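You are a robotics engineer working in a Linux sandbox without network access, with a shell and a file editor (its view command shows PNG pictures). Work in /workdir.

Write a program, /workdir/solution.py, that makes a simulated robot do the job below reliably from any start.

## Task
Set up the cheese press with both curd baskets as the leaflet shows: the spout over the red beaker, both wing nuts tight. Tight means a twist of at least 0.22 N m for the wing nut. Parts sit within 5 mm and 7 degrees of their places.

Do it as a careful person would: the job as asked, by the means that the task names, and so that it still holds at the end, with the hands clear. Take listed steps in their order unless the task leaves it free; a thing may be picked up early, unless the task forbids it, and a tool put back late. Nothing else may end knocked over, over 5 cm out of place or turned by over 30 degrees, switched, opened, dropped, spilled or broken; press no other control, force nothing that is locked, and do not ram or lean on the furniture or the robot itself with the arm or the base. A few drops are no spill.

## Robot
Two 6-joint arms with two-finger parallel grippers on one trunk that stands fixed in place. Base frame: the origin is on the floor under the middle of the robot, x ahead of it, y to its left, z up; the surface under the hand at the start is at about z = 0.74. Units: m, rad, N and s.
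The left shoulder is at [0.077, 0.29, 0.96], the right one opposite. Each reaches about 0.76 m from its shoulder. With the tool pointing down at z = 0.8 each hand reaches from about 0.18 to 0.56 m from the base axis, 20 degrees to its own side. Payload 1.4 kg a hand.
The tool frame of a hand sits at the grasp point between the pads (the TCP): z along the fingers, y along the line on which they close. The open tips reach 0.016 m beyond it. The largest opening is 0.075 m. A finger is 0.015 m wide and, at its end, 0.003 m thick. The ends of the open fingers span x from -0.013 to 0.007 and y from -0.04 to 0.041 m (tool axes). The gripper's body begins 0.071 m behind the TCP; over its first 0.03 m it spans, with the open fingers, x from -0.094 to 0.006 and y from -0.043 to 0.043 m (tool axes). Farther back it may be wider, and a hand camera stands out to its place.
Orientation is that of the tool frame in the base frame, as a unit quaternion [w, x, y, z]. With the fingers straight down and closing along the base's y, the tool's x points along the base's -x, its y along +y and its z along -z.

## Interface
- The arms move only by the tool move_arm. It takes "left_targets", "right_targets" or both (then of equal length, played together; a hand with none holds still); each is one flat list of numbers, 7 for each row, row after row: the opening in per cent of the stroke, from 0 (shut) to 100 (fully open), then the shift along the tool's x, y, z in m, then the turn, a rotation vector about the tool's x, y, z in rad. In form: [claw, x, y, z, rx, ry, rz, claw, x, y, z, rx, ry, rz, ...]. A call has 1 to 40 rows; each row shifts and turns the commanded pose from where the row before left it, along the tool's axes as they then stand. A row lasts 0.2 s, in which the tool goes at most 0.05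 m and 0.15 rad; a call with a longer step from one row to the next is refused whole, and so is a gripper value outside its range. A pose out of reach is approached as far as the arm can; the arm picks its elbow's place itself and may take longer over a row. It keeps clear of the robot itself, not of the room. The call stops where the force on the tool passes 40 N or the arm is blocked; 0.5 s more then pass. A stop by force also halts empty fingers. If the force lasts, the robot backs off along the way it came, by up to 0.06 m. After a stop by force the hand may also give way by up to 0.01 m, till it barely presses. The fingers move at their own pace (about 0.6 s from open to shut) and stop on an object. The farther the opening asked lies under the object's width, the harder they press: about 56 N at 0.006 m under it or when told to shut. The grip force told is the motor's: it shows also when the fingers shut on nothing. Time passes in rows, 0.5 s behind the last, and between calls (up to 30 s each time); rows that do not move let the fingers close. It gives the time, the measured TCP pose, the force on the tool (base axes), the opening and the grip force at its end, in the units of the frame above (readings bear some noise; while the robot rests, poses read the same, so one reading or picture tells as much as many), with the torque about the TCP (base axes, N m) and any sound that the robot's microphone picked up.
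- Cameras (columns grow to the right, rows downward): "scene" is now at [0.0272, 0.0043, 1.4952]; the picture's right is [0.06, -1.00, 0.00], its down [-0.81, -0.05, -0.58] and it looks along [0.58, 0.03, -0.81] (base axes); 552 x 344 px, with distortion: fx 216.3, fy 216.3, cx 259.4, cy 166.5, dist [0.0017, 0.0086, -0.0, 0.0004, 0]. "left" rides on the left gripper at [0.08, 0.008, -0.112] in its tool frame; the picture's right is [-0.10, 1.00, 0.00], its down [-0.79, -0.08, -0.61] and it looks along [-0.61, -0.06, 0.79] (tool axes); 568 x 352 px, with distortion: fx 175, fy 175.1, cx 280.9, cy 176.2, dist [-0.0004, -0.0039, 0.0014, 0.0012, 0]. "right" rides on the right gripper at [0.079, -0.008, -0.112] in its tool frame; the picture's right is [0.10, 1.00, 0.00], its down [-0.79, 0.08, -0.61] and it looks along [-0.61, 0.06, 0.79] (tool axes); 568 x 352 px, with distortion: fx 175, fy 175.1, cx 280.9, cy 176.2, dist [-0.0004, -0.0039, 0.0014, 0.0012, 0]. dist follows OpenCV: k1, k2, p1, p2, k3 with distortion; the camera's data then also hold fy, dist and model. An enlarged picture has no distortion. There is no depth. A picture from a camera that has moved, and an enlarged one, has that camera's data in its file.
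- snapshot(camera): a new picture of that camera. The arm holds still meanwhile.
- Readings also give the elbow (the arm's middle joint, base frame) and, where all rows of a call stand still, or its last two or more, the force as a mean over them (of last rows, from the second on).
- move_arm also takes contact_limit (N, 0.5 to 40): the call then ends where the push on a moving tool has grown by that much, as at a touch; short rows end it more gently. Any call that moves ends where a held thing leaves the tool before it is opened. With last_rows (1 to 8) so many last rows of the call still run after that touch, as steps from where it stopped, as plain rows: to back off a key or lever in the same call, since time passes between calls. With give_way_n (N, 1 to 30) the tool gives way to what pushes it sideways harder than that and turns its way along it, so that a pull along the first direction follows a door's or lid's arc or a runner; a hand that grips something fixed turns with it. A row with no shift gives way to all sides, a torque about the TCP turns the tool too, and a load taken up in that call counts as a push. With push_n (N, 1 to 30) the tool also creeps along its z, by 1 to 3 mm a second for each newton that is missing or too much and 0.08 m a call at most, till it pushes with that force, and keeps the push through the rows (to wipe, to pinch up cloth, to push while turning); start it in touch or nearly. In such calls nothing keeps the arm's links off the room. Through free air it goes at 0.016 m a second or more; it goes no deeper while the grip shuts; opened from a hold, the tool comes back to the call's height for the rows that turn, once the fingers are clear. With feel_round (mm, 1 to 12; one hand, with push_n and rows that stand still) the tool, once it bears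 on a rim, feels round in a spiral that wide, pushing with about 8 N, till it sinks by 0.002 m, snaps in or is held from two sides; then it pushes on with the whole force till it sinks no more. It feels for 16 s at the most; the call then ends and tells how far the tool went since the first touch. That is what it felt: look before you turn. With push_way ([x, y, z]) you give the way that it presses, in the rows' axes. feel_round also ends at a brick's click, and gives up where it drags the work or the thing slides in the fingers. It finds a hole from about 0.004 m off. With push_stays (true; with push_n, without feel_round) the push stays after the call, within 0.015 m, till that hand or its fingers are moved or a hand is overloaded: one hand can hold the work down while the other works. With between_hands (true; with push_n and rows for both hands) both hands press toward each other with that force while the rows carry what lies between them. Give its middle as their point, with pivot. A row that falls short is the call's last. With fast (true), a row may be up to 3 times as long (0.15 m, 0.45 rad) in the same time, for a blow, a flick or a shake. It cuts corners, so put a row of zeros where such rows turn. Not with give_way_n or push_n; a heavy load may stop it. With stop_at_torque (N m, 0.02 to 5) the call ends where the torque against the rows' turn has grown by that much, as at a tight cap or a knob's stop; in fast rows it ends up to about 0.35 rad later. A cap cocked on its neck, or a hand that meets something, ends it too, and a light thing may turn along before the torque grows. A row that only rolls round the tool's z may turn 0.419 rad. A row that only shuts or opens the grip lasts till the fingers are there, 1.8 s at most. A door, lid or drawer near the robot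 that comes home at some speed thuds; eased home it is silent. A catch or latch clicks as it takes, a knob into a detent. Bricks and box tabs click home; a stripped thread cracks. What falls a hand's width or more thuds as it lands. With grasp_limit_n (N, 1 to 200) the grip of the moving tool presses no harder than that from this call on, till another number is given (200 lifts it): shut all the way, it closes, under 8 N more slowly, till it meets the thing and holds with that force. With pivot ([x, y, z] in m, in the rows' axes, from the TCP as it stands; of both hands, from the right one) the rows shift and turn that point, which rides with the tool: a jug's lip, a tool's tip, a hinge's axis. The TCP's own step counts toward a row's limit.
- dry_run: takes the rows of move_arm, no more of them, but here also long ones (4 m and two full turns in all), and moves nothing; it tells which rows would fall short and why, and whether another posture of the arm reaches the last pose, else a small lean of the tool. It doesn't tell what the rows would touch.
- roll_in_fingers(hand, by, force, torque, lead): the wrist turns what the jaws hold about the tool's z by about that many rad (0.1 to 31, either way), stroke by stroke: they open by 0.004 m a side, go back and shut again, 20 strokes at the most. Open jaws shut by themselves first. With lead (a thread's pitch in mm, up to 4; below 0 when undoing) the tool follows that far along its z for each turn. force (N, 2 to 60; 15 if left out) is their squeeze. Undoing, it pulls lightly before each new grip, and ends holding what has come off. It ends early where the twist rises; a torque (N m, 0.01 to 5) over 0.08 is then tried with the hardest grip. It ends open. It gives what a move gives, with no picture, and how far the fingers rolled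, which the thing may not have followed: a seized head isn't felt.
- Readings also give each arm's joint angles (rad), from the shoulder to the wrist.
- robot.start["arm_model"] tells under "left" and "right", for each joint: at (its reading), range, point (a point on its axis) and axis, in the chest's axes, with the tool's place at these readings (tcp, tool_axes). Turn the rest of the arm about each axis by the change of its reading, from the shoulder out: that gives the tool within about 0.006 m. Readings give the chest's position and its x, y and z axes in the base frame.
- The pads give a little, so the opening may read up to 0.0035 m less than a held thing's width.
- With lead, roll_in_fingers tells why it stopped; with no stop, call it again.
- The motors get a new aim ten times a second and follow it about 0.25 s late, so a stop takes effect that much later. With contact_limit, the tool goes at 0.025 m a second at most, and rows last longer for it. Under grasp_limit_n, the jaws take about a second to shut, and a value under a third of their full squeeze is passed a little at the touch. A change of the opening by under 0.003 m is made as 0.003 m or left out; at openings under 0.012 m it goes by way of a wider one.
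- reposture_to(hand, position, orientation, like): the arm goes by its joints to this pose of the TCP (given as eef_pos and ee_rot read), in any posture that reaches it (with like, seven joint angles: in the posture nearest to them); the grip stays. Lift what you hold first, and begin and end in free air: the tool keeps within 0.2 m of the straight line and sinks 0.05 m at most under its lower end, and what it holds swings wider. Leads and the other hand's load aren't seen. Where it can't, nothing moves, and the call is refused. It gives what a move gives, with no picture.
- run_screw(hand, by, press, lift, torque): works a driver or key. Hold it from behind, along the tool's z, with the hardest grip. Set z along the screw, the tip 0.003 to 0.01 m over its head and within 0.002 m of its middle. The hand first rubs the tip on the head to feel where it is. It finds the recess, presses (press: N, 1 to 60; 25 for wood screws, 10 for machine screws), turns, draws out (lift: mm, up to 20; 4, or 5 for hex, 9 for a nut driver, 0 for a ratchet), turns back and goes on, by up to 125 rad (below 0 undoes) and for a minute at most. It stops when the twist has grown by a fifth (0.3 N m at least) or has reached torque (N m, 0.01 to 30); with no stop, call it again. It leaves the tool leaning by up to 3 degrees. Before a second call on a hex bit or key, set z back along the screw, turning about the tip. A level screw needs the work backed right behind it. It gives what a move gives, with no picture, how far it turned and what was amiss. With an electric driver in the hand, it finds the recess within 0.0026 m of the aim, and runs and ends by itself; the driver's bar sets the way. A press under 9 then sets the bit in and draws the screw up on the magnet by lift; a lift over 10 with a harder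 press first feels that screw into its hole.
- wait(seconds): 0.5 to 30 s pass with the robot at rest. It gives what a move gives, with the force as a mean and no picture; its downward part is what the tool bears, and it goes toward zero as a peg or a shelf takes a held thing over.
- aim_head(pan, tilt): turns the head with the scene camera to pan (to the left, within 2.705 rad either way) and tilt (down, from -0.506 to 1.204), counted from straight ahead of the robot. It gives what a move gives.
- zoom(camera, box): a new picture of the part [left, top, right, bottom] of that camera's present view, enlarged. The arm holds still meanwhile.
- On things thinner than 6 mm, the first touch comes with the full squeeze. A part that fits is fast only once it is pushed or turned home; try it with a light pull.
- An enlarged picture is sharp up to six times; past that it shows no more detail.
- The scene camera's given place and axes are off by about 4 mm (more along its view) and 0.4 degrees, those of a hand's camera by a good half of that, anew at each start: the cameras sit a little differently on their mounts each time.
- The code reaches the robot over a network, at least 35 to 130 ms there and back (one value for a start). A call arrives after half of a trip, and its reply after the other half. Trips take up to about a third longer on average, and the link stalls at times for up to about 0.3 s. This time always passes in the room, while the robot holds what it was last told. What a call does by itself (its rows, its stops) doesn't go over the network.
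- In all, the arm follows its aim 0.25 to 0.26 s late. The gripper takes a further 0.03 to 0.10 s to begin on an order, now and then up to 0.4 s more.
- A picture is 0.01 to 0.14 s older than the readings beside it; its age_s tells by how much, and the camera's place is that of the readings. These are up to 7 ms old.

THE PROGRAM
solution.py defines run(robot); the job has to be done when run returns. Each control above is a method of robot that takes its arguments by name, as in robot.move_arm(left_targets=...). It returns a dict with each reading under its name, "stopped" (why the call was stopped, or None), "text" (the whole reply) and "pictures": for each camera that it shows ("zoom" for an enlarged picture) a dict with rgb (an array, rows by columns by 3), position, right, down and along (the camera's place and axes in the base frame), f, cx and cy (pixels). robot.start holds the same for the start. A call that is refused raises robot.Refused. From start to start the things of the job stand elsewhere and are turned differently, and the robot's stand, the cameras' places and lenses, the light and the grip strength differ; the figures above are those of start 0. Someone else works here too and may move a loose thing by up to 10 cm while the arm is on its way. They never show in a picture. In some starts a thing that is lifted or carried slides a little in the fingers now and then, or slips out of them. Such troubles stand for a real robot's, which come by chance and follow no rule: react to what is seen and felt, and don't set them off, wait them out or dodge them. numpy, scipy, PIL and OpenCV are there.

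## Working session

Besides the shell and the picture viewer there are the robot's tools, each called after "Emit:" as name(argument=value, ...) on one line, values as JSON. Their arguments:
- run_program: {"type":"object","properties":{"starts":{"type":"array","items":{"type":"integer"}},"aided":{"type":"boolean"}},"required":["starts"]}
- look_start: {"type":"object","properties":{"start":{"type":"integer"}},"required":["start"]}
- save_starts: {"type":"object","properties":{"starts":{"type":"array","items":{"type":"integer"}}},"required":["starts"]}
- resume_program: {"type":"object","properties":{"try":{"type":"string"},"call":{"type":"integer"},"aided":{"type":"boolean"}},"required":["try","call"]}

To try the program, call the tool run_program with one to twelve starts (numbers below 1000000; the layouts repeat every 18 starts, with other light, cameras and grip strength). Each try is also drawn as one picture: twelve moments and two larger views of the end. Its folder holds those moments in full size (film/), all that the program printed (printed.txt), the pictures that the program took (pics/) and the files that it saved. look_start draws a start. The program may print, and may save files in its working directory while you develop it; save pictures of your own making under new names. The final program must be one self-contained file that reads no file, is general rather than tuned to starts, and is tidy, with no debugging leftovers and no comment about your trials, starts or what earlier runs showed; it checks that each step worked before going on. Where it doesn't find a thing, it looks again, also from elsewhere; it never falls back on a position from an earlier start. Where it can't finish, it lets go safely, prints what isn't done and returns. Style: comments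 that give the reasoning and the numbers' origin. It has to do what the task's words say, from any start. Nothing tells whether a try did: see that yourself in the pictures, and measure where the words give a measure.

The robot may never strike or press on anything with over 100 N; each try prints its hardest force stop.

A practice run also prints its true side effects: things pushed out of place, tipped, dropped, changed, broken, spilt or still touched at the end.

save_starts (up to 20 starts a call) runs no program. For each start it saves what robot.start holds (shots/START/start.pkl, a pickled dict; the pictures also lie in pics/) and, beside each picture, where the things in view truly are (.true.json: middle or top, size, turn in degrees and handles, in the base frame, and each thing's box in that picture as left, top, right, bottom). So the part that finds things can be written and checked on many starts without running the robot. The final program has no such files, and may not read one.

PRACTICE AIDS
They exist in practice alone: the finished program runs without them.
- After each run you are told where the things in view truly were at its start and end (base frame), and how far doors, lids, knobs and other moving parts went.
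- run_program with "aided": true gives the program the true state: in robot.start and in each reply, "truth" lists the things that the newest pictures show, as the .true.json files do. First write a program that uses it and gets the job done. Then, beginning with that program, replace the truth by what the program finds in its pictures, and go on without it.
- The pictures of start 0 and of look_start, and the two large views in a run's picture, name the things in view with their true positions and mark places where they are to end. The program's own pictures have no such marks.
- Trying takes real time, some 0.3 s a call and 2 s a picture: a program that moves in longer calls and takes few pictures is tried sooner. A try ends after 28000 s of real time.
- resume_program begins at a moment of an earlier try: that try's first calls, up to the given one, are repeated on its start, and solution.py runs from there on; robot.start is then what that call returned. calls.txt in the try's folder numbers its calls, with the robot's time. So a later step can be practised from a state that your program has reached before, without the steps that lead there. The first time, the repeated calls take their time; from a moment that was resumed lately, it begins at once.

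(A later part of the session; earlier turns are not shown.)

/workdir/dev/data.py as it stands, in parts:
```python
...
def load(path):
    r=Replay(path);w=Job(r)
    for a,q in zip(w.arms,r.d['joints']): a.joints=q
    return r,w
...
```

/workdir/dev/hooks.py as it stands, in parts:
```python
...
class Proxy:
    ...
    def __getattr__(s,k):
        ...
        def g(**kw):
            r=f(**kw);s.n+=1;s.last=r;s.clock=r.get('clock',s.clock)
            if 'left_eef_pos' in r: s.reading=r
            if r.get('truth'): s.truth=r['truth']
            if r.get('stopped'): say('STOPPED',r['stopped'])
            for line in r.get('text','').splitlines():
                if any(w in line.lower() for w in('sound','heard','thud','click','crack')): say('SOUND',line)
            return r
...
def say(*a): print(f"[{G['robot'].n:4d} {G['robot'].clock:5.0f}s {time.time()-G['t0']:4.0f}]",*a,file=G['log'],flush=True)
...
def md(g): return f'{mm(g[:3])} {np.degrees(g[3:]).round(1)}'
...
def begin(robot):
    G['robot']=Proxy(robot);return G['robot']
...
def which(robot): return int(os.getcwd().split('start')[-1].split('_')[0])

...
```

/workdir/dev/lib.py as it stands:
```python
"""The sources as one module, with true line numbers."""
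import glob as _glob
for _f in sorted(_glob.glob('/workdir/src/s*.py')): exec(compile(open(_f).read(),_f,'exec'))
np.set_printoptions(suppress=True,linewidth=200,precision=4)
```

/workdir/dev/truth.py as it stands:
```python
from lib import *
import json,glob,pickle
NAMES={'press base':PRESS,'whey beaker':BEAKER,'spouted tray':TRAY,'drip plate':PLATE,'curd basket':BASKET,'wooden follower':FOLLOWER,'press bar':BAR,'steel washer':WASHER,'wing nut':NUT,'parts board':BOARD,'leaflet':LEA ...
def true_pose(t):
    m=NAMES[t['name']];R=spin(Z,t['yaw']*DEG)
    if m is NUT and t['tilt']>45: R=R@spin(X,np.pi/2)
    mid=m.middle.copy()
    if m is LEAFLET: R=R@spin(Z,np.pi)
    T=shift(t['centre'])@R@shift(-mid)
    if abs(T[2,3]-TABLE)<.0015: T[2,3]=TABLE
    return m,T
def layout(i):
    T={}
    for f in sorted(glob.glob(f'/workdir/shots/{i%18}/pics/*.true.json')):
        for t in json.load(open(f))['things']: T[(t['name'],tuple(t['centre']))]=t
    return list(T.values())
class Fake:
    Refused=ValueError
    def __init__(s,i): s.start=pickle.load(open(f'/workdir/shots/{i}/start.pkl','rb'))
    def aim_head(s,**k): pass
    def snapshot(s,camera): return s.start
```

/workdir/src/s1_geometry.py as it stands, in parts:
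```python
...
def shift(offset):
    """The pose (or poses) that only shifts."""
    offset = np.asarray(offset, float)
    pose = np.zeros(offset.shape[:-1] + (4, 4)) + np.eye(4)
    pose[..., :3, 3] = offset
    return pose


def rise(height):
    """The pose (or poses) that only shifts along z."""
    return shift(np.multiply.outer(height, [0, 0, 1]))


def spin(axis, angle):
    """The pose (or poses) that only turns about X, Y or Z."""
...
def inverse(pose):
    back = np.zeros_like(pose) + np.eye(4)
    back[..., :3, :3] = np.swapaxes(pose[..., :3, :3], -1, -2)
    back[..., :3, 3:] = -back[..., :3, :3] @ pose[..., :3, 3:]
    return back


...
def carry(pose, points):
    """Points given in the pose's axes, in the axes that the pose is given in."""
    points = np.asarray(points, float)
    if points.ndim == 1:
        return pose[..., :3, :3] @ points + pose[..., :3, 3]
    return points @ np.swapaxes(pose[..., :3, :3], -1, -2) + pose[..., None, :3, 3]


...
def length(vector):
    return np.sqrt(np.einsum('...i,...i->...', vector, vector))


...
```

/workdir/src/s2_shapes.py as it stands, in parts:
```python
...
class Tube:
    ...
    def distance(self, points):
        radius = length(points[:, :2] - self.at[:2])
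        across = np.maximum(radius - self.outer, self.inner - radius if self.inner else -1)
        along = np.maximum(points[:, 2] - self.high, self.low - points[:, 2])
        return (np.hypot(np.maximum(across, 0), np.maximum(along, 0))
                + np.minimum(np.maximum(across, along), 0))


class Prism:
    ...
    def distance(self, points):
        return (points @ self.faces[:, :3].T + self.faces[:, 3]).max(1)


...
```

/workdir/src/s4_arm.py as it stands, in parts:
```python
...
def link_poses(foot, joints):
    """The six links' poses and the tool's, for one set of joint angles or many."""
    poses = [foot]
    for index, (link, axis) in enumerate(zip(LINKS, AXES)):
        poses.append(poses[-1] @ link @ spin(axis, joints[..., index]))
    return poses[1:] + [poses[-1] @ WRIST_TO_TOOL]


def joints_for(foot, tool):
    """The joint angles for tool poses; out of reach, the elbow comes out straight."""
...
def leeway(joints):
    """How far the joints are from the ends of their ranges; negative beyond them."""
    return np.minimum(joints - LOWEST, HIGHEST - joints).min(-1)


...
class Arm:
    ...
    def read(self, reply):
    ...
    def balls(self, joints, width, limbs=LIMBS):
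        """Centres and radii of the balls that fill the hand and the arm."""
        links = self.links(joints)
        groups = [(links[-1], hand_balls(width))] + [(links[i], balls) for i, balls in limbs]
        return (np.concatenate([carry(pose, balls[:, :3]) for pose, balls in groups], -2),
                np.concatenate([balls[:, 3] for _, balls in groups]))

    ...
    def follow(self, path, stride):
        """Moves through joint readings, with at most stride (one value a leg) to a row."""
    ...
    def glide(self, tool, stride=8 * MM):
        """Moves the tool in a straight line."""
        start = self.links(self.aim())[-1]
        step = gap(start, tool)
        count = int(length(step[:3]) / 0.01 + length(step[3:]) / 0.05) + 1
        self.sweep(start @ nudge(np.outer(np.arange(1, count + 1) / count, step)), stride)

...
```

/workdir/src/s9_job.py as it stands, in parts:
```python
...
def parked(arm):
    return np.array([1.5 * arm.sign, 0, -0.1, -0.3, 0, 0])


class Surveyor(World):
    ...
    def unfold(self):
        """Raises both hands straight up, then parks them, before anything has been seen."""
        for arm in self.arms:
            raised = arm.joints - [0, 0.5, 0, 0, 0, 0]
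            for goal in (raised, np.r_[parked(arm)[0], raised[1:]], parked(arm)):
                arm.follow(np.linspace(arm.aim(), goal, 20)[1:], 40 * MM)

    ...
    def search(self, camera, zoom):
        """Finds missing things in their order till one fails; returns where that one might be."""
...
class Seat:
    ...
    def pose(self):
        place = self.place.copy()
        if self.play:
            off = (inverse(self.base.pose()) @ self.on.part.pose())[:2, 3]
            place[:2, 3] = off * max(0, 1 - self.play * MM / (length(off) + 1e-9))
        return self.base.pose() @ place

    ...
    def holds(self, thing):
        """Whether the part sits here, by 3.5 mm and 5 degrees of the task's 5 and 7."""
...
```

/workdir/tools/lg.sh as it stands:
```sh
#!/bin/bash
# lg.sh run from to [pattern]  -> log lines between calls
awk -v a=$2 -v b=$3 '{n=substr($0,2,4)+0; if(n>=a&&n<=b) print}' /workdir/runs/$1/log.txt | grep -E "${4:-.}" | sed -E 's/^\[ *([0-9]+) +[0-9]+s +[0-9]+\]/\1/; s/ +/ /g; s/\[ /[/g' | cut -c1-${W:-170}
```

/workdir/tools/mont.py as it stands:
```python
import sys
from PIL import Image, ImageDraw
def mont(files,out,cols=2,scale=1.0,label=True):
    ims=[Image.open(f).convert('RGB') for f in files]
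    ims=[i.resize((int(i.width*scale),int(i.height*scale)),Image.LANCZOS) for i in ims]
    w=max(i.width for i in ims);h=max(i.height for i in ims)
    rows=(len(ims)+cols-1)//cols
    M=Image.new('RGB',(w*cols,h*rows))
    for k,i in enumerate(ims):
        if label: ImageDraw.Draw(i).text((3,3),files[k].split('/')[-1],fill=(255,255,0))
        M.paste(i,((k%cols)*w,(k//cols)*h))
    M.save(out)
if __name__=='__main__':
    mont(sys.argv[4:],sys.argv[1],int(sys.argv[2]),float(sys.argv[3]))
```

View /workdir/view/a.png

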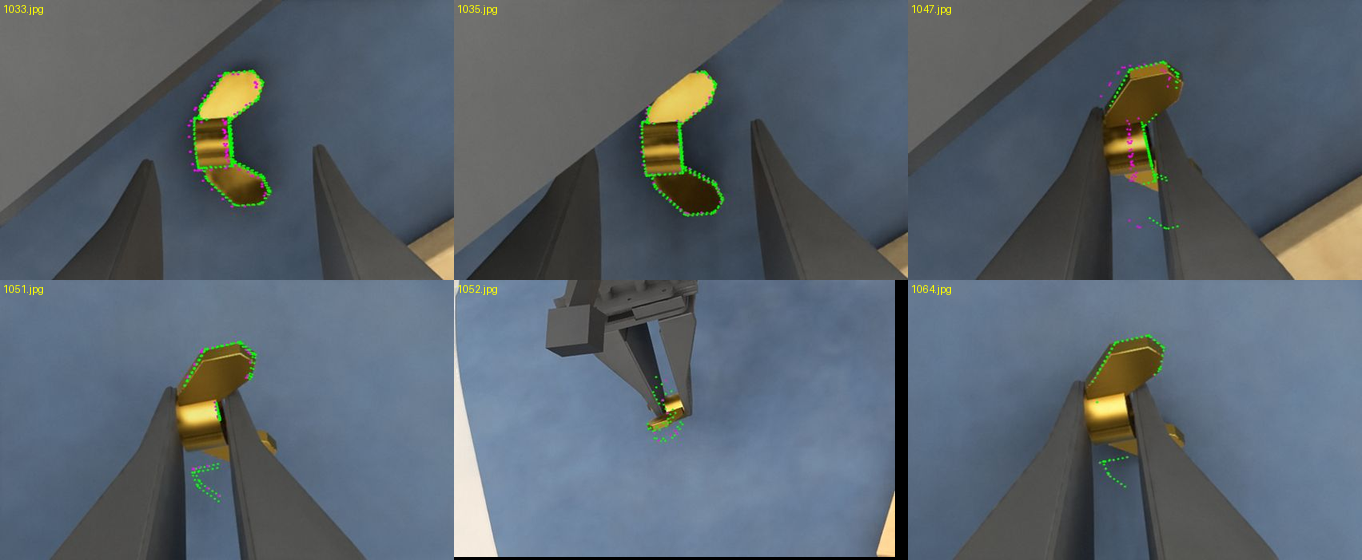

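```bash
cd /workdir && rm -f view/*; python tools/mont.py view/b.png 2 1.1 runs/031_start7/fits/{0559,0560,0589,0590}.jpg; W=150 tools/lg.sh 031_start7 690 760 'press|washer|lower|bar' | head -40
```

```text
690 fit right washer n=100 sc=0.94 d=[0.7 0.7 -0.1] [-0.3 0.3 -0. ] chi=0.9 sig=[0.8 1.1 0.4]
690 fit right bar n=194 sc=0.90 d=[-0.3 1.5 0.8] [0.2 -0.4 0.2] chi=1.8 sig=[1. 1. 1.2]
690 fit right press n=60 sc=0.65 d=[0.3 -0.1 -0.2] [-0. 0. -0.] chi=0.8 sig=[0.7 0.7 0.4]
690 JOLT right press n=60 sc=0.71 d=[1.2 1.7 -0.5] [-0.3 0.1 -0.9] chi=1.5 sig=[4.6 4.1 0.5]
691 fit scene washer not in view
691 fit scene bar n=168 sc=0.82 d=[0.1 -0.1 -0.1] [-0. -0.2 -0. ] chi=1.1 sig=[0.3 0.4 0.3]
691 fit scene press n=48 sc=0.78 d=[-0.1 0.1 -0. ] [-0. 0. 0.] chi=0.7 sig=[0.3 0.4 0.2]
697 fit right washer n=100 sc=0.94 d=[0.4 0.4 -0. ] [-0.2 0.2 0. ] chi=0.6 sig=[0.7 1. 0.4]
697 fit right bar n=216 sc=0.83 d=[1.2 -1. 0.4] [-0. -0.3 -0.3] chi=3.2 sig=[0.6 0.6 0.6]
697 fit right press n=60 sc=0.67 d=[0.3 0. 0. ] [0. 0. -0.1] chi=1.1 sig=[0.6 0.7 0.2]
697 JOLT right press n=60 sc=0.74 d=[2. 2.3 -0.1] [-0.3 -0. -1.2] chi=1.3 sig=[4.6 4.1 0.4]
698 fit scene washer not in view
698 fit scene bar n=130 sc=0.78 d=[-0.1 0.2 -0. ] [-0. -0.1 0. ] chi=1.1 sig=[0.3 0.4 0.3]
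698 JOLT scene bar n=130 sc=0.93 d=[0.4 0.2 -0.1] [-0.4 -1.5 0. ] chi=1.5 sig=[1.1 1.1 1. ]
698 fit scene press n=48 sc=0.77 d=[-0.1 0.2 -0. ] [-0. 0. 0.1] chi=1.3 sig=[0.3 0.4 0.2]
709 lower right above -1.9 miss [-0.3 0.6 1.9] F [-8.2, -6.9, -2.4]
713 lower right above -1.3 miss [-0.9 0.6 1.3] F [1.3, 1.4, 1.9]
714 fit right washer n=69 sc=0.87 d=[0.1 0.2 0. ] [-0. 0. 0.] chi=0.2 sig=[0.6 0.9 0.4]
714 fit right bar n=228 sc=0.84 d=[0.5 -0.8 0.2] [0. 0.8 -0.3] chi=2.1 sig=[0.8 0.9 1. ]
714 fit right press n=54 sc=0.62 d=[0.2 -0.4 -0.4] [-0. 0.1 -0.1] chi=1.7 sig=[0.7 0.7 0.4]
714 JOLT right press n=54 sc=0.82 d=[4. 7.5 -0.1] [-0.1 0.1 -2.3] chi=2.5 sig=[4.6 4.1 0.6]
718 fit right washer n=100 sc=0.94 d=[0.3 0.3 -0. ] [-0.1 0.1 0. ] chi=0.5 sig=[0.6 0.9 0.4]
718 fit right bar n=214 sc=0.82 d=[-3.6 -2.4 0. ] [0.2 -0.6 1.6] chi=4.1 sig=[2.6 3.7 0.8]
718 fit right press n=60 sc=0.69 d=[-0. 0.2 0.2] [-0.1 -0.1 0. ] chi=1.5 sig=[0.9 1. 0.5]
719 fit scene washer not in view
719 fit scene bar n=144 sc=0.78 d=[0.8 -0.9 0. ] [-0.1 -0.3 0.2] chi=2.2 sig=[0.8 0.8 0.5]
719 JOLT scene bar n=144 sc=0.89 d=[1.4 -0.8 -0. ] [-0.6 -1.5 -0.1] chi=1.9 sig=[1.3 1.3 1.1]
719 fit scene press n=39 sc=0.84 d=[0. 0.1 0. ] [-0. -0. -0.] chi=0.3 sig=[0.7 0.8 0.3]
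743 lower right above 5.2 miss [-1.3 -0. -5.2] F [10.5, 7.7, 4.9]
747 fit right washer n=100 sc=0.95 d=[0.8 0.8 0. ] [-1.4 1.6 0. ] chi=3.5 sig=[0.6 0.8 0.4]
747 fit right bar n=217 sc=0.84 d=[-0.6 0. 0.6] [0.1 -0.3 0.1] chi=1.9 sig=[0.9 0.9 1. ]
747 fit right press n=60 sc=0.68 d=[0.1 0. -0. ] [-0. 0. -0.1] chi=0.6 sig=[0.7 0.9 0.3]
747 JOLT right press n=60 sc=0.75 d=[1.6 2. -0.1] [-0.3 0. -0.9] chi=1.2 sig=[4.6 4.1 0.4]
748 fit scene washer not in view
748 fit scene bar n=133 sc=0.78 d=[0. -0.1 -0. ] [-0. -0.1 -0.1] chi=1.0 sig=[0.4 0.5 0.4]
748 JOLT scene bar n=133 sc=0.92 d=[0.5 -0.1 -0.1] [-0.4 -1.5 -0.2] chi=1.6 sig=[1.1 1.1 1.1]
748 fit scene press n=50 sc=0.77 d=[-0.7 -0.2 -0. ] [-0. 0.2 0. ] chi=1.2 sig=[0.5 0.8 0.3]
758 lower right above 10.3 miss [-0.3 -0.1 -10.3] F [0.6, -0.9, 0.9]
```

View /workdir/view/b.png

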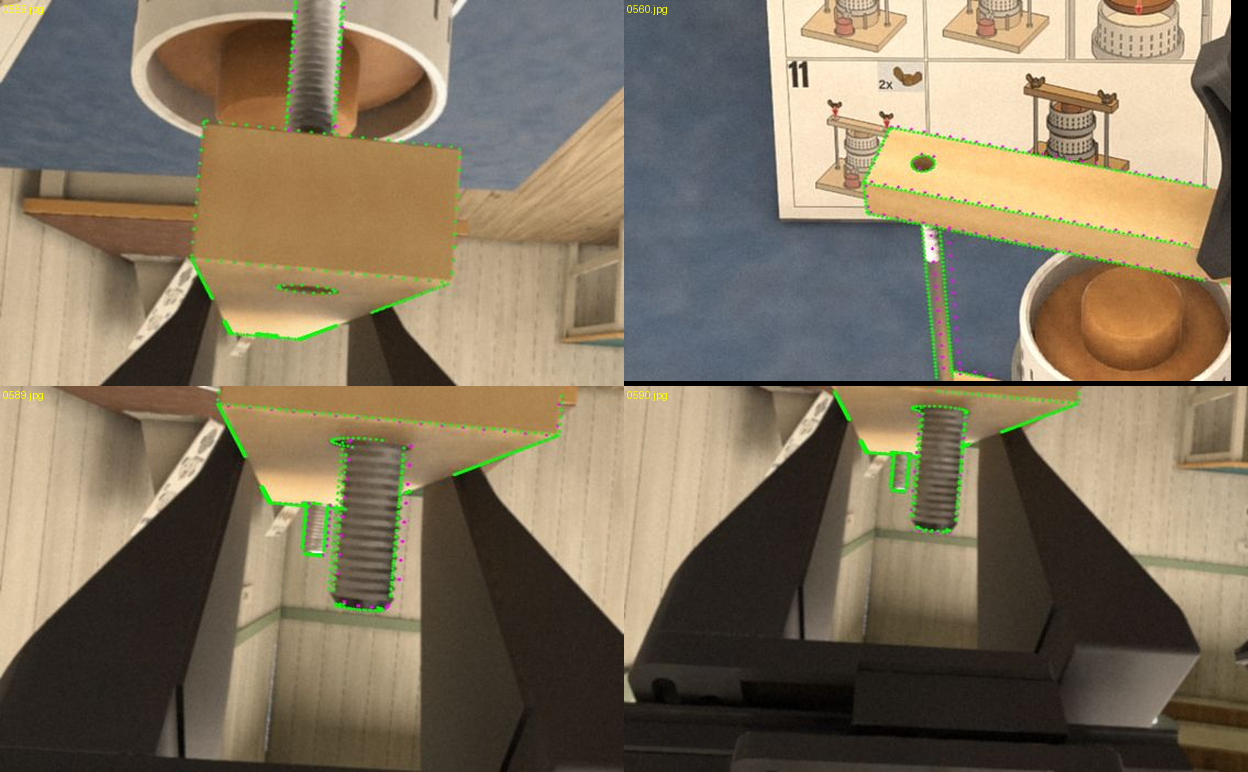

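```bash
cd /workdir && rm -f view/*; ls runs/031_start7/pics | wc -l; ls runs/031_start7/pics | sed -n '200,206p'; grep -n "" runs/031_start7/calls.txt | sed -n '557,561p' | cut -c1-200; python - <<'E'
import cv2,glob,numpy as np,json
# find raw pictures matching the overlays
import os
fs=sorted(glob.glob('/workdir/runs/031_start7/pics/*zoom*.png'))
print(len(fs),fs[:2])
for k in('0559','0589'):
    o=cv2.imread(f'/workdir/runs/031_start7/fits/{k}.jpg').astype(float)
    d=[np.abs(im.astype(float)-o).mean() if (im:=cv2.imread(f)).shape==o.shape else 999 for f in fs]
    print(k,fs[np.argmin(d)],min(d))
E
```

```text
552
217_zoom.png
222_zoom.json
222_zoom.png
224_zoom.json
224_zoom.png
226_zoom.json
226_zoom.png
557:557 540.9 s wait
558:558 541.0 s zoom
559:559 541.2 s zoom
560:560 541.4 s zoom
561:561 541.6 s zoom
272 ['/workdir/runs/031_start7/pics/011_zoom.png', '/workdir/runs/031_start7/pics/012_zoom.png']
0559 /workdir/runs/031_start7/pics/604_zoom.png 2.7461812661343177
0589 /workdir/runs/031_start7/pics/635_zoom.png 3.136185345692388
```

```bash
cd /workdir && python - <<'E'
import cv2,glob,numpy as np,json
a=cv2.imread('/workdir/runs/031_start7/pics/604_zoom.png');b=cv2.imread('/workdir/runs/031_start7/pics/635_zoom.png')
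for k in(604,635): print({x:y for x,y in json.load(open(f'/workdir/runs/031_start7/pics/{k}_zoom.json')).items() if x in('f','position')})
A=cv2.resize(a[0:150,230:350],None,fx=4,fy=4,interpolation=cv2.INTER_CUBIC);B=cv2.resize(b[35:215,250:400],None,fx=3.34,fy=3.334,interpolation=cv2.INTER_CUBIC)
cv2.imwrite('view/c.png',np.hstack([A[:600],B[:600]]))
E
```

```text
{'position': [0.5175, -0.1516, 0.9951], 'f': 535.8}
{'position': [0.5207, -0.1518, 0.9509], 'f': 698.4}
```

View /workdir/view/c.png

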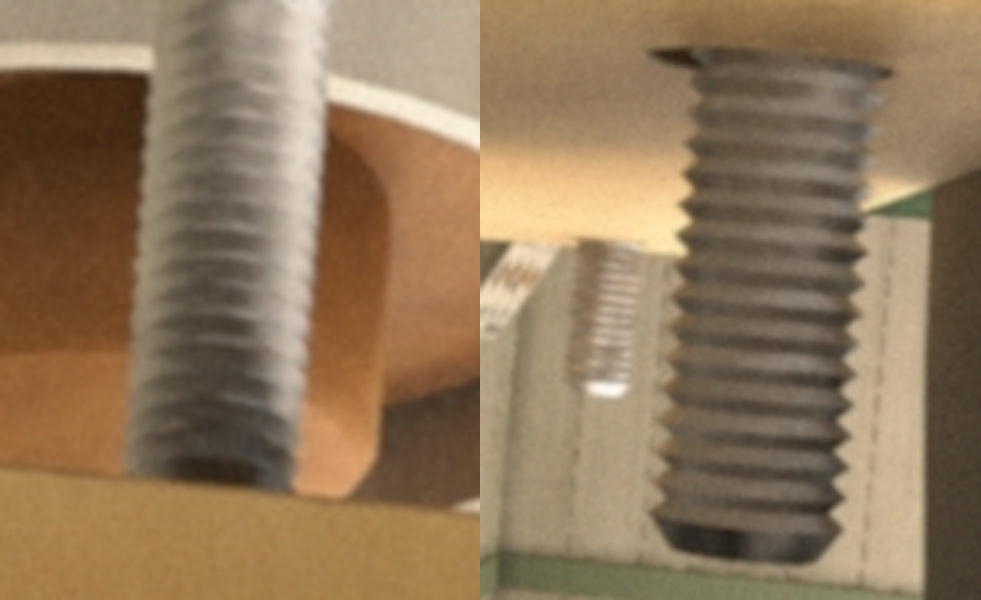

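```bash
cd /workdir && W=170 tools/lg.sh 031_start8 0 9999 '>> (screw|move wing|move wash|move bar|draw|recover)|!!|== moved (wing|wash|bar)|STOP|SOUND' | head -30; W=175 tools/lg.sh 031_start8 0 9999 'stroke' | awk 'NR%4==0' | head -30
```

```text
437 >> draw_near [0.4689 0.2134 0.7396]
437 >> move bar [0.504 -0.231 0.74 ] right pinch 0 cost 0.5 lean 10>10 to chassis [0.418 0.009 0.74 ]
484 == moved bar off seat [-0.2 -0.3 0.1] [0. 0.1 0.2] | est-true [-1.5 4.3 0.1] true [0.419, 0.004, 0.749] tilt 0 yaw -149.0
484 >> move bar [0.418 0.008 0.74 ] left pinch 0 cost 1.5 lean 30>30 to press [0.47 0.214 0.926]
566 == moved bar off seat [1.1 0.8 0. ] [0.3 -0.1 0. ] | est-true [-0.2 4.8 -0.5] true [0.471, 0.208, 0.935] tilt 0 yaw 101.0
566 >> move washer [0.335 -0.108 0.756] left pinch 0 cost 2.0 lean 20>20 to press [0.454 0.3 0.944]
614 == moved washer off seat [-0.8 -1.3 0.7] [0.3 0.1 139.9] | est-true [-0.8 4.4 0.4] true [0.453, 0.296, 0.945] tilt 0 yaw -35.0
614 >> move washer [0.382 -0.113 0.756] left pinch 0 cost 2.2 lean 20>20 to press [0.486 0.127 0.943]
659 == moved washer off seat [-0.2 0.6 0.3] [0. -0.4 119.9] | est-true [-0.2 5.2 -0.6] true [0.487, 0.122, 0.945] tilt 0 yaw -55.0
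659 >> screw wing nut False
659 >> move wing nut [0.284 0.051 0.749] left pinch 0 cost 2.6 lean -26>64 to press [0.486 0.127 0.951]
768 == moved wing nut off seat [0.3 -1.8 0.8] [-0.3 -0.8 170.8] | est-true [-0.7 4.4 -0.9] true [0.486, 0.122, 0.964] tilt 0 yaw 94.0
1252 STOPPED stopped in row 3 (left hand): the held thing left the tool; the commanded pose is now the measured one
1298 STOPPED stopped in row 1 (left hand): the held thing left the tool; the commanded pose is now the measured one
1449 STOPPED stopped in row 1 (left hand): the held thing left the tool; the commanded pose is now the measured one
1485 STOPPED stopped in row 1 (left hand): the held thing left the tool; the commanded pose is now the measured one
1596 !! TROUBLE the wing nut does not come down @ screw:513
1596 >> recover 
1601 >> screw wing nut False
1662 STOPPED stopped in row 1 (left hand): the held thing left the tool; the commanded pose is now the measured one
1727 STOPPED stopped in row 1 (left hand): the held thing left the tool; the commanded pose is now the measured one
1765 !! TROUBLE the wing nut is not seen on its rod @ height:497 < screw:507
1765 >> recover 
1770 >> screw wing nut False
1790 STOPPED stopped in row 3 (left hand): the held thing left the tool; the commanded pose is now the measured one
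1810 STOPPED stopped in row 3 (left hand): the held thing left the tool; the commanded pose is now the measured one
1830 STOPPED stopped in row 3 (left hand): the held thing left the tool; the commanded pose is now the measured one
1852 STOPPED stopped in row 3 (left hand): the held thing left the tool; the commanded pose is now the measured one
1869 STOPPED stopped in row 3 (left hand): the held thing left the tool; the commanded pose is now the measured one
1903 STOPPED stopped in row 4 (left hand): the held thing left the tool; the commanded pose is now the measured one
827 stroke turned 118 tight False span 150 last [0.08 0.17 0.08 0.09 0.1 0.09] | est-true [-0.6 4. 0. ] true [0.486, 0.122, 0.962] tilt 0 yaw -9.0
885 stroke turned 99 tight False span 150 last [0.11 0.1 0.13 0.15 0.09 0.05] | est-true [-0.7 4.5 -0.5] true [0.486, 0.122, 0.961] tilt 0 yaw -115.0
939 stroke turned 150 tight False span 150 last [0.09 0.13 0.17 0.15 0.12 0.08] | est-true [-1.2 3.9 -0.1] true [0.486, 0.122, 0.959] tilt 0 yaw 106.0
987 stroke turned 119 tight False span 150 last [0.08 0.07 0.11 0.04 0.14 0.09] | est-true [-0.9 3.8 0.1] true [0.486, 0.122, 0.957] tilt 0 yaw -10.0
1066 stroke turned 150 tight False span 150 last [0.08 0.14 0.1 0.11 0.15 0.11] | est-true [-1.3 3.6 -0.2] true [0.486, 0.122, 0.956] tilt 0 yaw -74.0
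1151 stroke turned 118 tight False span 150 last [0.14 0.09 0.16 0.1 0.04 0.07] | est-true [-0.9 3.3 -0.1] true [0.486, 0.122, 0.954] tilt 0 yaw 169.0
1209 stroke turned 91 tight True span 150 last [0.43 0.33 0.33 0.34 0.22 0.72] | est-true [-0.8 3. -0.7] true [0.486, 0.122, 0.953] tilt 0 yaw 122.0
1242 stroke turned 25 tight False span 150 last [0.22 0.72 0.44 0.34 0.46 0.37] | est-true [-0.3 5.2 -0.4] true [0.486, 0.122, 0.953] tilt 0 yaw 122.0
1284 stroke turned 25 tight False span 150 last [0.08 0.37 0.22 0.8 0.46 0.4 ] | est-true [0.2 5.8 -0.6] true [0.485, 0.121, 0.953] tilt 0 yaw 122.0
1338 stroke turned 25 tight False span 150 last [0.31 0.34 0.33 0.23 0.91 0.35] | est-true [-0.8 4.5 -0.7] true [0.485, 0.121, 0.953] tilt 0 yaw 122.0
1370 stroke turned 25 tight True span 150 last [0.91 0.35 0.44 0.35 0.4 0.46] | est-true [-0.1 5.2 -0.5] true [0.485, 0.121, 0.953] tilt 0 yaw 122.0
1398 stroke turned 25 tight False span 150 last [0.4 0.46 0.42 0.35 0.35 0.4 ] | est-true [0.2 5.3 -0.5] true [0.485, 0.121, 0.953] tilt 0 yaw 122.0
1427 stroke turned 25 tight False span 150 last [0.35 0.4 0.39 0.42 0.39 0.37] | est-true [0.1 6.3 -0.4] true [0.485, 0.12, 0.953] tilt 0 yaw 122.0
1468 stroke turned 114 tight True span 150 last [0.38 0.35 0.36 0.29 0.23 0.95] | est-true [0.3 5.7 -0.7] true [0.484, 0.12, 0.953] tilt 0 yaw 121.0
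1514 stroke turned 25 tight True span 150 last [0.44 0.29 0.26 0.26 1.16 0.48] | est-true [0.9 5.4 -0.2] true [0.48, 0.119, 0.953] tilt 0 yaw 120.0
1547 stroke turned 25 tight False span 150 last [1.16 0.48 0.44 0.46 0.45 0.41] | est-true [-0. 6.1 -0.2] true [0.48, 0.119, 0.953] tilt 0 yaw 120.0
1579 stroke turned 25 tight False span 150 last [0.45 0.41 0.4 0.41 0.39 0.42] | est-true [0.1 6.2 -0.3] true [0.48, 0.119, 0.953] tilt 0 yaw 120.0
1637 stroke turned 25 tight False span 155 last [0.39 0.42 0.46 0.39 0.38 0.41] | est-true [0.2 5.5 -0.4] true [0.48, 0.119, 0.953] tilt 0 yaw 120.0
1682 stroke turned 110 tight True span 155 last [0.41 0.38 0.35 0.29 0.26 0.67] | est-true [-0.1 5.5 -0.3] true [0.48, 0.119, 0.953] tilt 0 yaw 120.0
1711 stroke turned 25 tight False span 155 last [0.26 0.67 0.43 0.4 0.42 0.41] | est-true [-0.3 6. -0.2] true [0.48, 0.118, 0.953] tilt 0 yaw 120.0
1762 stroke turned 155 tight False span 155 last [0.12 0.08 0.06 0.09 0.05 0.03] | est-true [27.6 -1.4 -0.4] true [0.452, 0.124, 0.953] tilt 0 yaw 111.0
1823 stroke turned 50 tight True span 170 last [0.24 0.09 0.78 0.25 0.11 0.79] | est-true [-0.1 4.6 -0.1] true [0.452, 0.124, 0.953] tilt 0 yaw 111.0
1862 stroke turned 50 tight True span 170 last [0.08 0.53 0.29 0.08 0.05 0.63] | est-true [-0.4 4.4 -0.3] true [0.452, 0.124, 0.953] tilt 0 yaw 111.0
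1896 stroke turned 25 tight True span 170 last [0.31 0.16 0.14 0.63 0.44 0.46] | est-true [-0.2 4.5 -0.1] true [0.452, 0.124, 0.953] tilt 0 yaw 111.0
1942 stroke turned 50 tight True span 170 last [0.05 0.42 0.29 0.11 0.08 0.84] | est-true [-0.4 5.4 -0.2] true [0.452, 0.123, 0.953] tilt 0 yaw 111.0
1980 stroke turned 52 tight False span 170 last [0.3 0.14 0.1 0.56 0.33 0.11] | est-true [-0.6 4.9 -0.5] true [0.452, 0.123, 0.953] tilt 0 yaw 139.0
2017 stroke turned 50 tight True span 170 last [0.25 0.05 0.3 0.09 0.12 0.76] | est-true [-0.1 4.6 -0.2] true [0.451, 0.123, 0.953] tilt 0 yaw 111.0
2053 stroke turned 52 tight False span 170 last [0.76 0.46 0.45 0.44 0.31 0.11] | est-true [-0.1 4.4 -0.2] true [0.451, 0.123, 0.953] tilt 0 yaw 144.0
2089 stroke turned 52 tight False span 170 last [0.67 0.21 0.11 0.51 0.32 0.08] | est-true [-0.1 4.6 -0.4] true [0.451, 0.123, 0.953] tilt 0 yaw 142.0
2127 stroke turned 25 tight True span 170 last [0.12 0.63 0.22 0.04 0.57 0.47] | est-true [-0.2 4.2 -0.2] true [0.451, 0.123, 0.953] tilt 0 yaw 111.0
```

```bash
cd /workdir && W=160 tools/lg.sh 031_start13 804 885 | grep -v 'not in view' | head -70
```

```text
804 fit scene wing nut n=23 sc=0.77 d=[-0.3 0.7 -0.1] [0.1 0. 0. ] chi=1.7 sig=[0.6 0.4 0.6]
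804 JOLT scene wing nut n=23 sc=0.85 d=[-0.4 0.9 0. ] [0.3 -0.2 -0.2] chi=0.3 sig=[4. 1.3 4. ]
804 let_go 
804 == moved wing nut off seat [-2.3 -0. 0.8] [-0.3 0.1 16.2] | est-true [-1.5 5.7 0.4] true [0.372, -0.136, 0.748] tilt 90 yaw -123.0
804 >> move wing nut [0.38 -0.137 0.748] right pinch 0 cost 2.4 lean -30>60 to press [0.591 0.098 0.951]
805 travel right to [0.364 -0.128 0.801] q [0.87 0.45 0.67 -1.25 -0.49 1.73]
807 settle right miss [1.8 0.5 -0.3] 0.41
808 fit right wing nut n=188 sc=0.71 d=[-1.2 2.1 -0.2] [0.1 0. 0.1] chi=2.5 sig=[1.2 1. 0.9]
809 settle right miss [0.6 1.1 -0.2] 0.56
812 fit right wing nut n=195 sc=0.74 d=[-0.5 0.2 -0.2] [-0.1 -0.2 0.1] chi=2.0 sig=[0.4 0.5 0.3]
813 settle right miss [0.6 0.5 0.7] 0.48
821 lower right above 1.4 miss [-1.3 -0.8 -1.4] F [-1.8, -3.1, 4.8]
822 grip right 0.0 -> 42.2 33.9N
824 fit right wing nut n=194 sc=0.80 d=[0. -1. -0.5] [0.9 -0.5 -0.5] chi=0.8 sig=[1.6 1.7 1.5]
825 travel right to [0.581 0.09 1.002] q [0.63 0.77 -0.61 -1.24 0.09 0.07]
827 settle right miss [0.5 0.7 0.2] 0.28
828 fit right wing nut n=188 sc=0.79 d=[-0.3 -0.3 -0. ] [-0.1 0. 1. ] chi=1.2 sig=[0.3 0.5 0.3]
828 fit right bar n=136 sc=0.93 d=[0.2 -0.1 1. ] [0.3 -0.1 -0. ] chi=1.7 sig=[1.2 1. 1.2]
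828 fit right press n=44 sc=0.72 d=[-0.1 -0.2 0.1] [-0. -0. 0.] chi=0.7 sig=[0.8 0.8 0.3]
829 fit scene bar n=130 sc=0.93 d=[-0. 0.2 -0.1] [-0. 0. -0.1] chi=0.6 sig=[0.7 0.4 0.3]
830 settle right miss [0.2 0.4 -0.1] 0.41
831 fit right wing nut n=198 sc=0.82 d=[0.1 0. -0. ] [-0.1 -0. 0.4] chi=0.6 sig=[0.3 0.5 0.3]
831 fit right bar n=158 sc=0.86 d=[-0.7 0. -0.2] [0.2 0.1 0.1] chi=2.1 sig=[0.6 0.6 0.4]
831 fit right press n=44 sc=0.81 d=[-0.1 0.2 -0.1] [-0. -0. 0.1] chi=1.1 sig=[0.7 0.8 0.2]
832 fit scene bar n=116 sc=0.95 d=[-0. -0. -0.1] [-0. 0. -0.1] chi=0.6 sig=[0.6 0.3 0.3]
839 settle right miss [1. -1.9 3. ] 0.11
848 lower right above 3.9 miss [-0.7 1.1 -3.9] F [-7.4, -4.8, -2.2]
854 settle right miss [-0.5 0.6 2. ] 0.18
855 fit right wing nut n=196 sc=0.61 d=[-0.3 -0.6 0. ] [-1.1 0.7 1. ] chi=2.7 sig=[0.3 0.4 0.3]
855 JOLT right wing nut n=196 sc=0.68 d=[-0.6 -0.8 -0. ] [-2.7 2.2 3.2] chi=0.7 sig=[4.3 4.3 4. ]
855 fit right bar n=166 sc=0.86 d=[1.6 -1.1 1.3] [0.4 -0.2 -0.3] chi=3.5 sig=[0.9 0.7 0.8]
855 fit right press n=44 sc=0.75 d=[0.5 0.1 0. ] [0. -0. 0.] chi=0.8 sig=[0.8 0.8 0.2]
855 JOLT right press n=44 sc=0.81 d=[2.1 0.8 -0. ] [-0. 0.1 0.9] chi=0.8 sig=[4.6 4.1 0.4]
856 fit scene bar n=109 sc=0.92 d=[0.1 0.2 -0.1] [-0. 0. 0.] chi=0.6 sig=[0.7 0.3 0.3]
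860 settle right miss [0.1 0.3 0.6] 0.18
866 lower right above 6.2 miss [0.3 -0. -6.2] F [-0.4, -0.6, 0.0]
872 settle right miss [0.3 0. -2.3] 0.39
878 fit right wing nut n=189 sc=0.70 d=[-0.2 -0.2 -0. ] [-0.8 0.8 1. ] chi=2.4 sig=[0.3 0.4 0.3]
878 fit right bar n=156 sc=0.86 d=[-0.6 -0.2 -0.3] [0.1 0.1 0. ] chi=1.6 sig=[0.8 0.7 0.7]
878 fit right press n=46 sc=0.77 d=[0.1 0.2 -0.1] [-0. -0. 0.] chi=0.5 sig=[0.8 0.9 0.2]
879 fit scene bar n=115 sc=0.95 d=[0. 0.1 -0.1] [-0. 0. -0.] chi=0.3 sig=[0.7 0.3 0.4]
880 STOPPED stopped in row 1 (right hand): the held thing left the tool; the commanded pose is now the measured one
880 SOUND heard: thud
880 !! TROUBLE the right arm was stopped in row 1 (right hand): the held thing left the tool; the commanded pose is now the measured one @ send:209 < follow:225
880 >> recover 
880 >> clear_hands 
880 >> lose wing nut
881 grip right 58.0 -> 58.3 0.1N
883 travel right to [0.09 -0.596 1.067] q [-1.5 0.01 -0.12 -0.3 0. 0. ]
884 fit scene press n=455 sc=0.74 d=[-0.7 0. 0.1] [0.1 -0.1 -0.2] chi=1.8 sig=[0.8 0.6 0.3]
885 fit scene parts board n=289 sc=0.91 d=[-0.6 0.1 0. ] [0.3 -0. -0. ] chi=2.9 sig=[0.3 0.4 0.5]
```

```bash
cd /workdir && ls runs/031_start7/ runs/031_start7/film | grep -v ^cp | head -40; cat solution.py; cat runs/033*/printed.txt | head -30 | cut -c1-250
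```

```text
runs/031_start7/:
calls.txt
film
film.png
fits
log.txt
pics
printed.txt
solution.py

runs/031_start7/film:
00_0s.png
01_30s.png
02_67s.png
03_110s.png
04_154s.png
05_223s.png
06_280s.png
07_385s.png
08_530s.png
09_657s.png
10_774s.png
11_889s.png
import sys;sys.path.insert(0,'/workdir/dev')
from hooks import *
def run(robot):
    R=begin(robot);job=Job(R);arm=job.arms[0]
    def dry(tools):
        tools=np.array(tools);st=gap(np.concatenate([[arm.command],tools[:-1]]),tools)
        return R.dry_run(left_targets=np.insert(st,0,77,1).ravel().tolist())['text']
    for x,y,lean,hd in((.18,.11,-15,-25),(.18,.11,0,0),(.2,.11,0,0),(.22,.11,0,0),(.25,.11,0,0),(.21,.254,0,0),(.24,.28,0,0),(.2,.11,0,90),(.18,.11,-30,0)):
        T=shift([x,y,.9])@spin(Z,hd*DEG)@spin(Y,-lean*DEG)@DOWN
        say(x,y,lean,hd,dry([rise(-.01*k)@T for k in range(15)])[:700])
    T=shift([.18,.11,.76])@spin(Z,-25*DEG)@spin(Y,15*DEG)@DOWN
    arm.glide(rise(.16)@T,.03)
    for k in range(3):
        try: arm.glide(rise(.08-.02*k)@T)
        except Trouble as t: say(t)
        say(md(gap(arm.reading,arm.command)),[l for l in R.last['text'].splitlines() if not l.startswith(('left_','right_','chest','head'))])
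```

View /workdir/runs/031_start7/film/04_154s.png

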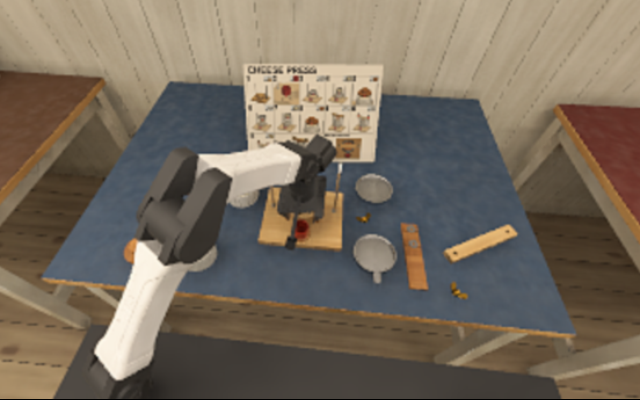

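```bash
cd /workdir && cat runs/033*/log.txt | cut -c1-420 | head -14
```

```text
[   3     1s    2] 0.18 0.11 -15 -25 left hand would fall short: row 4, 5, 6, 7, 8, 9, 10, 11, 12, 13, 14, 15 (row 4: the arm would meet the robot's body; short by 0.006 m and 0.0 rad; no clear posture reaches the last pose from here; it does with the tool turned by [-0.227, 0.105, 0.07] rad about the base axes)
[   4     1s    2] 0.18 0.11 0 0 every row is in reach
[   5     1s    2] 0.2 0.11 0 0 every row is in reach
[   6     1s    2] 0.22 0.11 0 0 every row is in reach
[   7     1s    2] 0.25 0.11 0 0 every row is in reach
[   8     1s    3] 0.21 0.254 0 0 left hand would fall short: row 4, 5, 6, 7, 8, 9, 10, 11, 12, 13, 14, 15 (row 4: the arm would meet the robot's body; short by 0.009 m and 0.0 rad; another posture of the arm reaches the last pose)
[   9     1s    3] 0.24 0.28 0 0 every row is in reach
[  10     1s    3] 0.2 0.11 0 90 left hand would fall short: row 1, 2, 3, 4, 5, 6, 7, 8, 9, 10, 11, 12, 13, 14, 15 (row 1: joint 6 at its end (1 is at the shoulder); short by 0.034 m and 0.14 rad; no clear posture reaches the last pose from here)
[  11     1s    3] 0.18 0.11 -30 0 every row is in reach
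[  13     7s    7] [-10.3  -0.1  36.6] [0.1 0.3 0.3] ['clock: 6.8', "left hand out of reach, approached as far as the arm can: row 7 (row 7: the arm would meet the robot's body; short by 0.006 m and 0.0 rad)", "left joints allow a turn about the tool's z of: [2.618, -1.571]"]
[  14     8s    8] [-15.4  -0.2  56. ] [0.1 0.3 0.3] ['clock: 7.6', "left hand out of reach, approached as far as the arm can: row 1 (row 1: the arm would meet the robot's body; short by 0.006 m and 0.0 rad)", "left joints allow a turn about the tool's z of: [2.618, -1.571]"]
[  15     8s    9] [-20.5  -0.3  75.4] [0.1 0.3 0.3] ['clock: 8.4', "left hand out of reach, approached as far as the arm can: row 1 (row 1: the arm would meet the robot's body; short by 0.006 m and 0.0 rad)", "left joints allow a turn about the tool's z of: [2.618, -1.571]"]
```

```bash
cd /workdir
cat > solution.py <<'E'
import sys;sys.path.insert(0,'/workdir/dev')
from hooks import *
import re
def run(robot):
    R=begin(robot);job=Job(R);job.unfold();rng=np.random.default_rng(which(robot));out=[]
    def dry(arm,tools,op):
        tools=np.array(tools);st=gap(np.concatenate([[arm.command],tools[:-1]]),tools)
        return R.dry_run(**{arm.side+'_targets':np.insert(st,0,op,1).ravel().tolist()})['text']
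    for arm in job.arms:
        home=np.array([-.3*arm.sign,.2,-.1,-1.2,0,0]);arm.follow(np.linspace(arm.aim(),home,20)[1:],.04)
        n=0
        while n<250:
            p=np.array([rng.uniform(.1,.33),arm.sign*rng.uniform(-.1,.6),rng.uniform(.76,1.02)])
            b=np.arctan2(p[1]-arm.foot[1,3],p[0]-arm.foot[0,3])
            T=shift(p)@spin(Z,b+rng.normal(0,.8))@spin(Y,-rng.uniform(-50,70)*DEG)@DOWN
            d=np.array([rng.uniform(0,1),rng.normal(0,.3),rng.uniform(0,1)]);d/=length(d)
            tools=shift(np.outer(np.arange(33,-1,-1)*.004,d))@T
            q=joints_for(arm.foot,tools)
            if leeway(q).min()<.03: continue
            c,r=arm.balls(q,.058);back=inverse(job.table.pose())
            ds=(CHASSIS.distance(carry(back,c.reshape(-1,3))).reshape(c.shape[:2])-r).min(1)
            db=(length(c[:,:-7,:2]-arm.foot[:2,3])-r[:-7]).min(1)-.05
            m=np.minimum(ds,db)
            if m[0]<.04 or m[-1]>.005: continue
            via=link_poses(arm.foot,np.linspace(home,q[0],7)[1:-1])[-1]
            op=rng.choice([20,77]);t=dry(arm,np.concatenate([via,tools]),int(op));n+=1
            k=re.search(r'\(row (\d+): ([^;]*);',t)
            out.append((arm.side,op,q,int(k[1])-6 if k else None,k[2] if k else t))
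        arm.follow(np.linspace(arm.aim(),parked(arm),20)[1:],.04)
    pickle.dump(out,open('map.pkl','wb'))
    # resync test
    arm=job.arms[0];arm.follow(np.linspace(arm.aim(),[-.3,.2,-.1,-1.2,0,0],20)[1:],.04)
    def lag(tag): say(tag,md(gap(arm.reading,arm.command)),[l for l in R.last['text'].splitlines() if not l.startswith(('left_','right_','chest','head'))])
    lag('home')
    T=shift([.18,.11,.76])@spin(Z,-25*DEG)@spin(Y,15*DEG)@DOWN
    arm.glide(rise(.16)@T,.03);lag('above')
    for trial in range(2):
        arm.glide(rise(.08)@T);lag('blocked');r0=arm.reading
        if trial:
            rep=R.reposture_to(hand='left',position=R.last['left_eef_pos'],orientation=R.last['left_ee_rot'],like=R.last['left_joint angles']+[0][:7-len(R.last['left_joint angles'])]);arm.read(rep)
            say('reposture moved',md(gap(r0,arm.reading)),rep['text'][:200])
        arm.command=r0
        for k in range(3):
            arm.glide(rise(.14+.01*k)@T);lag('after')
E
```

```text
(no output)
```

Emit:
run_program(starts=[7,1], aided=true)

```text
start 7: the program ran to its end; ended at 88 s after 523 calls; force stops 0; side effects: none; picture: runs/034_start7/film.png
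truly, at the start (base frame, m): press base middle [0.526, 0.05, 0.851], turned -90.0 degrees; whey beaker middle [0.341, 0.142, 0.756], turned 155.0 degrees; spouted tray middle [0.42, -0.151, 0.749], turned -86.0 degrees; drip plate middle [0.647, -0.155, 0.752], turned 84.0 degrees; curd basket middle [0.385, 0.316, 0.766], turned 2.0 degrees; wooden follower middle [0.382, 0.474, 0.756], turned -30.0 degrees; curd basket middle [0.596, 0.243, 0.766], turned -159.0 degrees; wooden follower middle [0.623, 0.407, 0.756], turned 83.0 degrees; press bar middle [0.493, -0.438, 0.749], turned -62.0 degrees; steel washer middle [0.468, -0.254, 0.757], turned -89.0 degrees; steel washer middle [0.515, -0.253, 0.757], turned -89.0 degrees; wing nut middle [0.545, -0.126, 0.748], turned 120.0 degrees; wing nut middle [0.352, -0.35, 0.748], turned 38.0 degrees; parts board middle [0.443, -0.255, 0.748], turned -89.0 degrees
truly, at the end (base frame, m): press base middle [0.526, 0.05, 0.851], turned -90.0 degrees; whey beaker middle [0.341, 0.142, 0.756], turned 155.0 degrees; spouted tray middle [0.42, -0.151, 0.749], turned -86.0 degrees; drip plate middle [0.647, -0.155, 0.752], turned 84.0 degrees; curd basket middle [0.385, 0.316, 0.766], turned 2.0 degrees; wooden follower middle [0.382, 0.474, 0.756], turned -30.0 degrees; curd basket middle [0.596, 0.243, 0.766], turned -159.0 degrees; wooden follower middle [0.623, 0.407, 0.756], turned 83.0 degrees; press bar middle [0.493, -0.438, 0.749], turned -62.0 degrees; steel washer middle [0.468, -0.254, 0.757], turned -89.0 degrees; steel washer middle [0.515, -0.253, 0.757], turned -89.0 degrees; wing nut middle [0.545, -0.126, 0.748], turned 120.0 degrees; wing nut middle [0.352, -0.35, 0.748], turned 38.0 degrees

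start 1: the program ran to its end; ended at 106 s after 523 calls; force stops 0; side effects: none; picture: runs/034_start1/film.png
truly, at the start (base frame, m): press base middle [0.451, 0.06, 0.851], turned -175.0 degrees; whey beaker middle [0.286, 0.012, 0.756], turned -163.0 degrees; spouted tray middle [0.298, -0.145, 0.749], turned -156.0 degrees; drip plate middle [0.519, -0.15, 0.752], turned -104.0 degrees; curd basket middle [0.287, 0.241, 0.766], turned 110.0 degrees; wooden follower middle [0.28, 0.418, 0.756], turned -92.0 degrees; curd basket middle [0.487, 0.249, 0.766], turned 9.0 degrees; wooden follower middle [0.559, 0.427, 0.756], turned -32.0 degrees; press bar middle [0.548, -0.377, 0.749], turned -176.0 degrees; steel washer middle [0.36, -0.291, 0.757], turned -93.0 degrees; steel washer middle [0.407, -0.293, 0.757], turned -93.0 degrees; wing nut middle [0.492, -0.257, 0.748], turned -90.0 degrees; wing nut middle [0.312, -0.288, 0.759], turned -93.0 degrees; parts board middle [0.335, -0.289, 0.748], turned -93.0 degrees
truly, at the end (base frame, m): press base middle [0.451, 0.06, 0.851], turned -175.0 degrees; whey beaker middle [0.286, 0.012, 0.756], turned -163.0 degrees; spouted tray middle [0.298, -0.145, 0.749], turned -156.0 degrees; drip plate middle [0.519, -0.15, 0.752], turned -104.0 degrees; curd basket middle [0.287, 0.241, 0.766], turned 110.0 degrees; wooden follower middle [0.28, 0.418, 0.756], turned -92.0 degrees; curd basket middle [0.487, 0.249, 0.766], turned 9.0 degrees; wooden follower middle [0.559, 0.427, 0.756], turned -32.0 degrees; press bar middle [0.548, -0.377, 0.749], turned -176.0 degrees; steel washer middle [0.36, -0.291, 0.757], turned -93.0 degrees; steel washer middle [0.407, -0.293, 0.757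], turned -93.0 degrees; wing nut middle [0.492, -0.257, 0.748], turned -90.0 degrees; wing nut middle [0.312, -0.288, 0.759], turned -93.0 degrees
```

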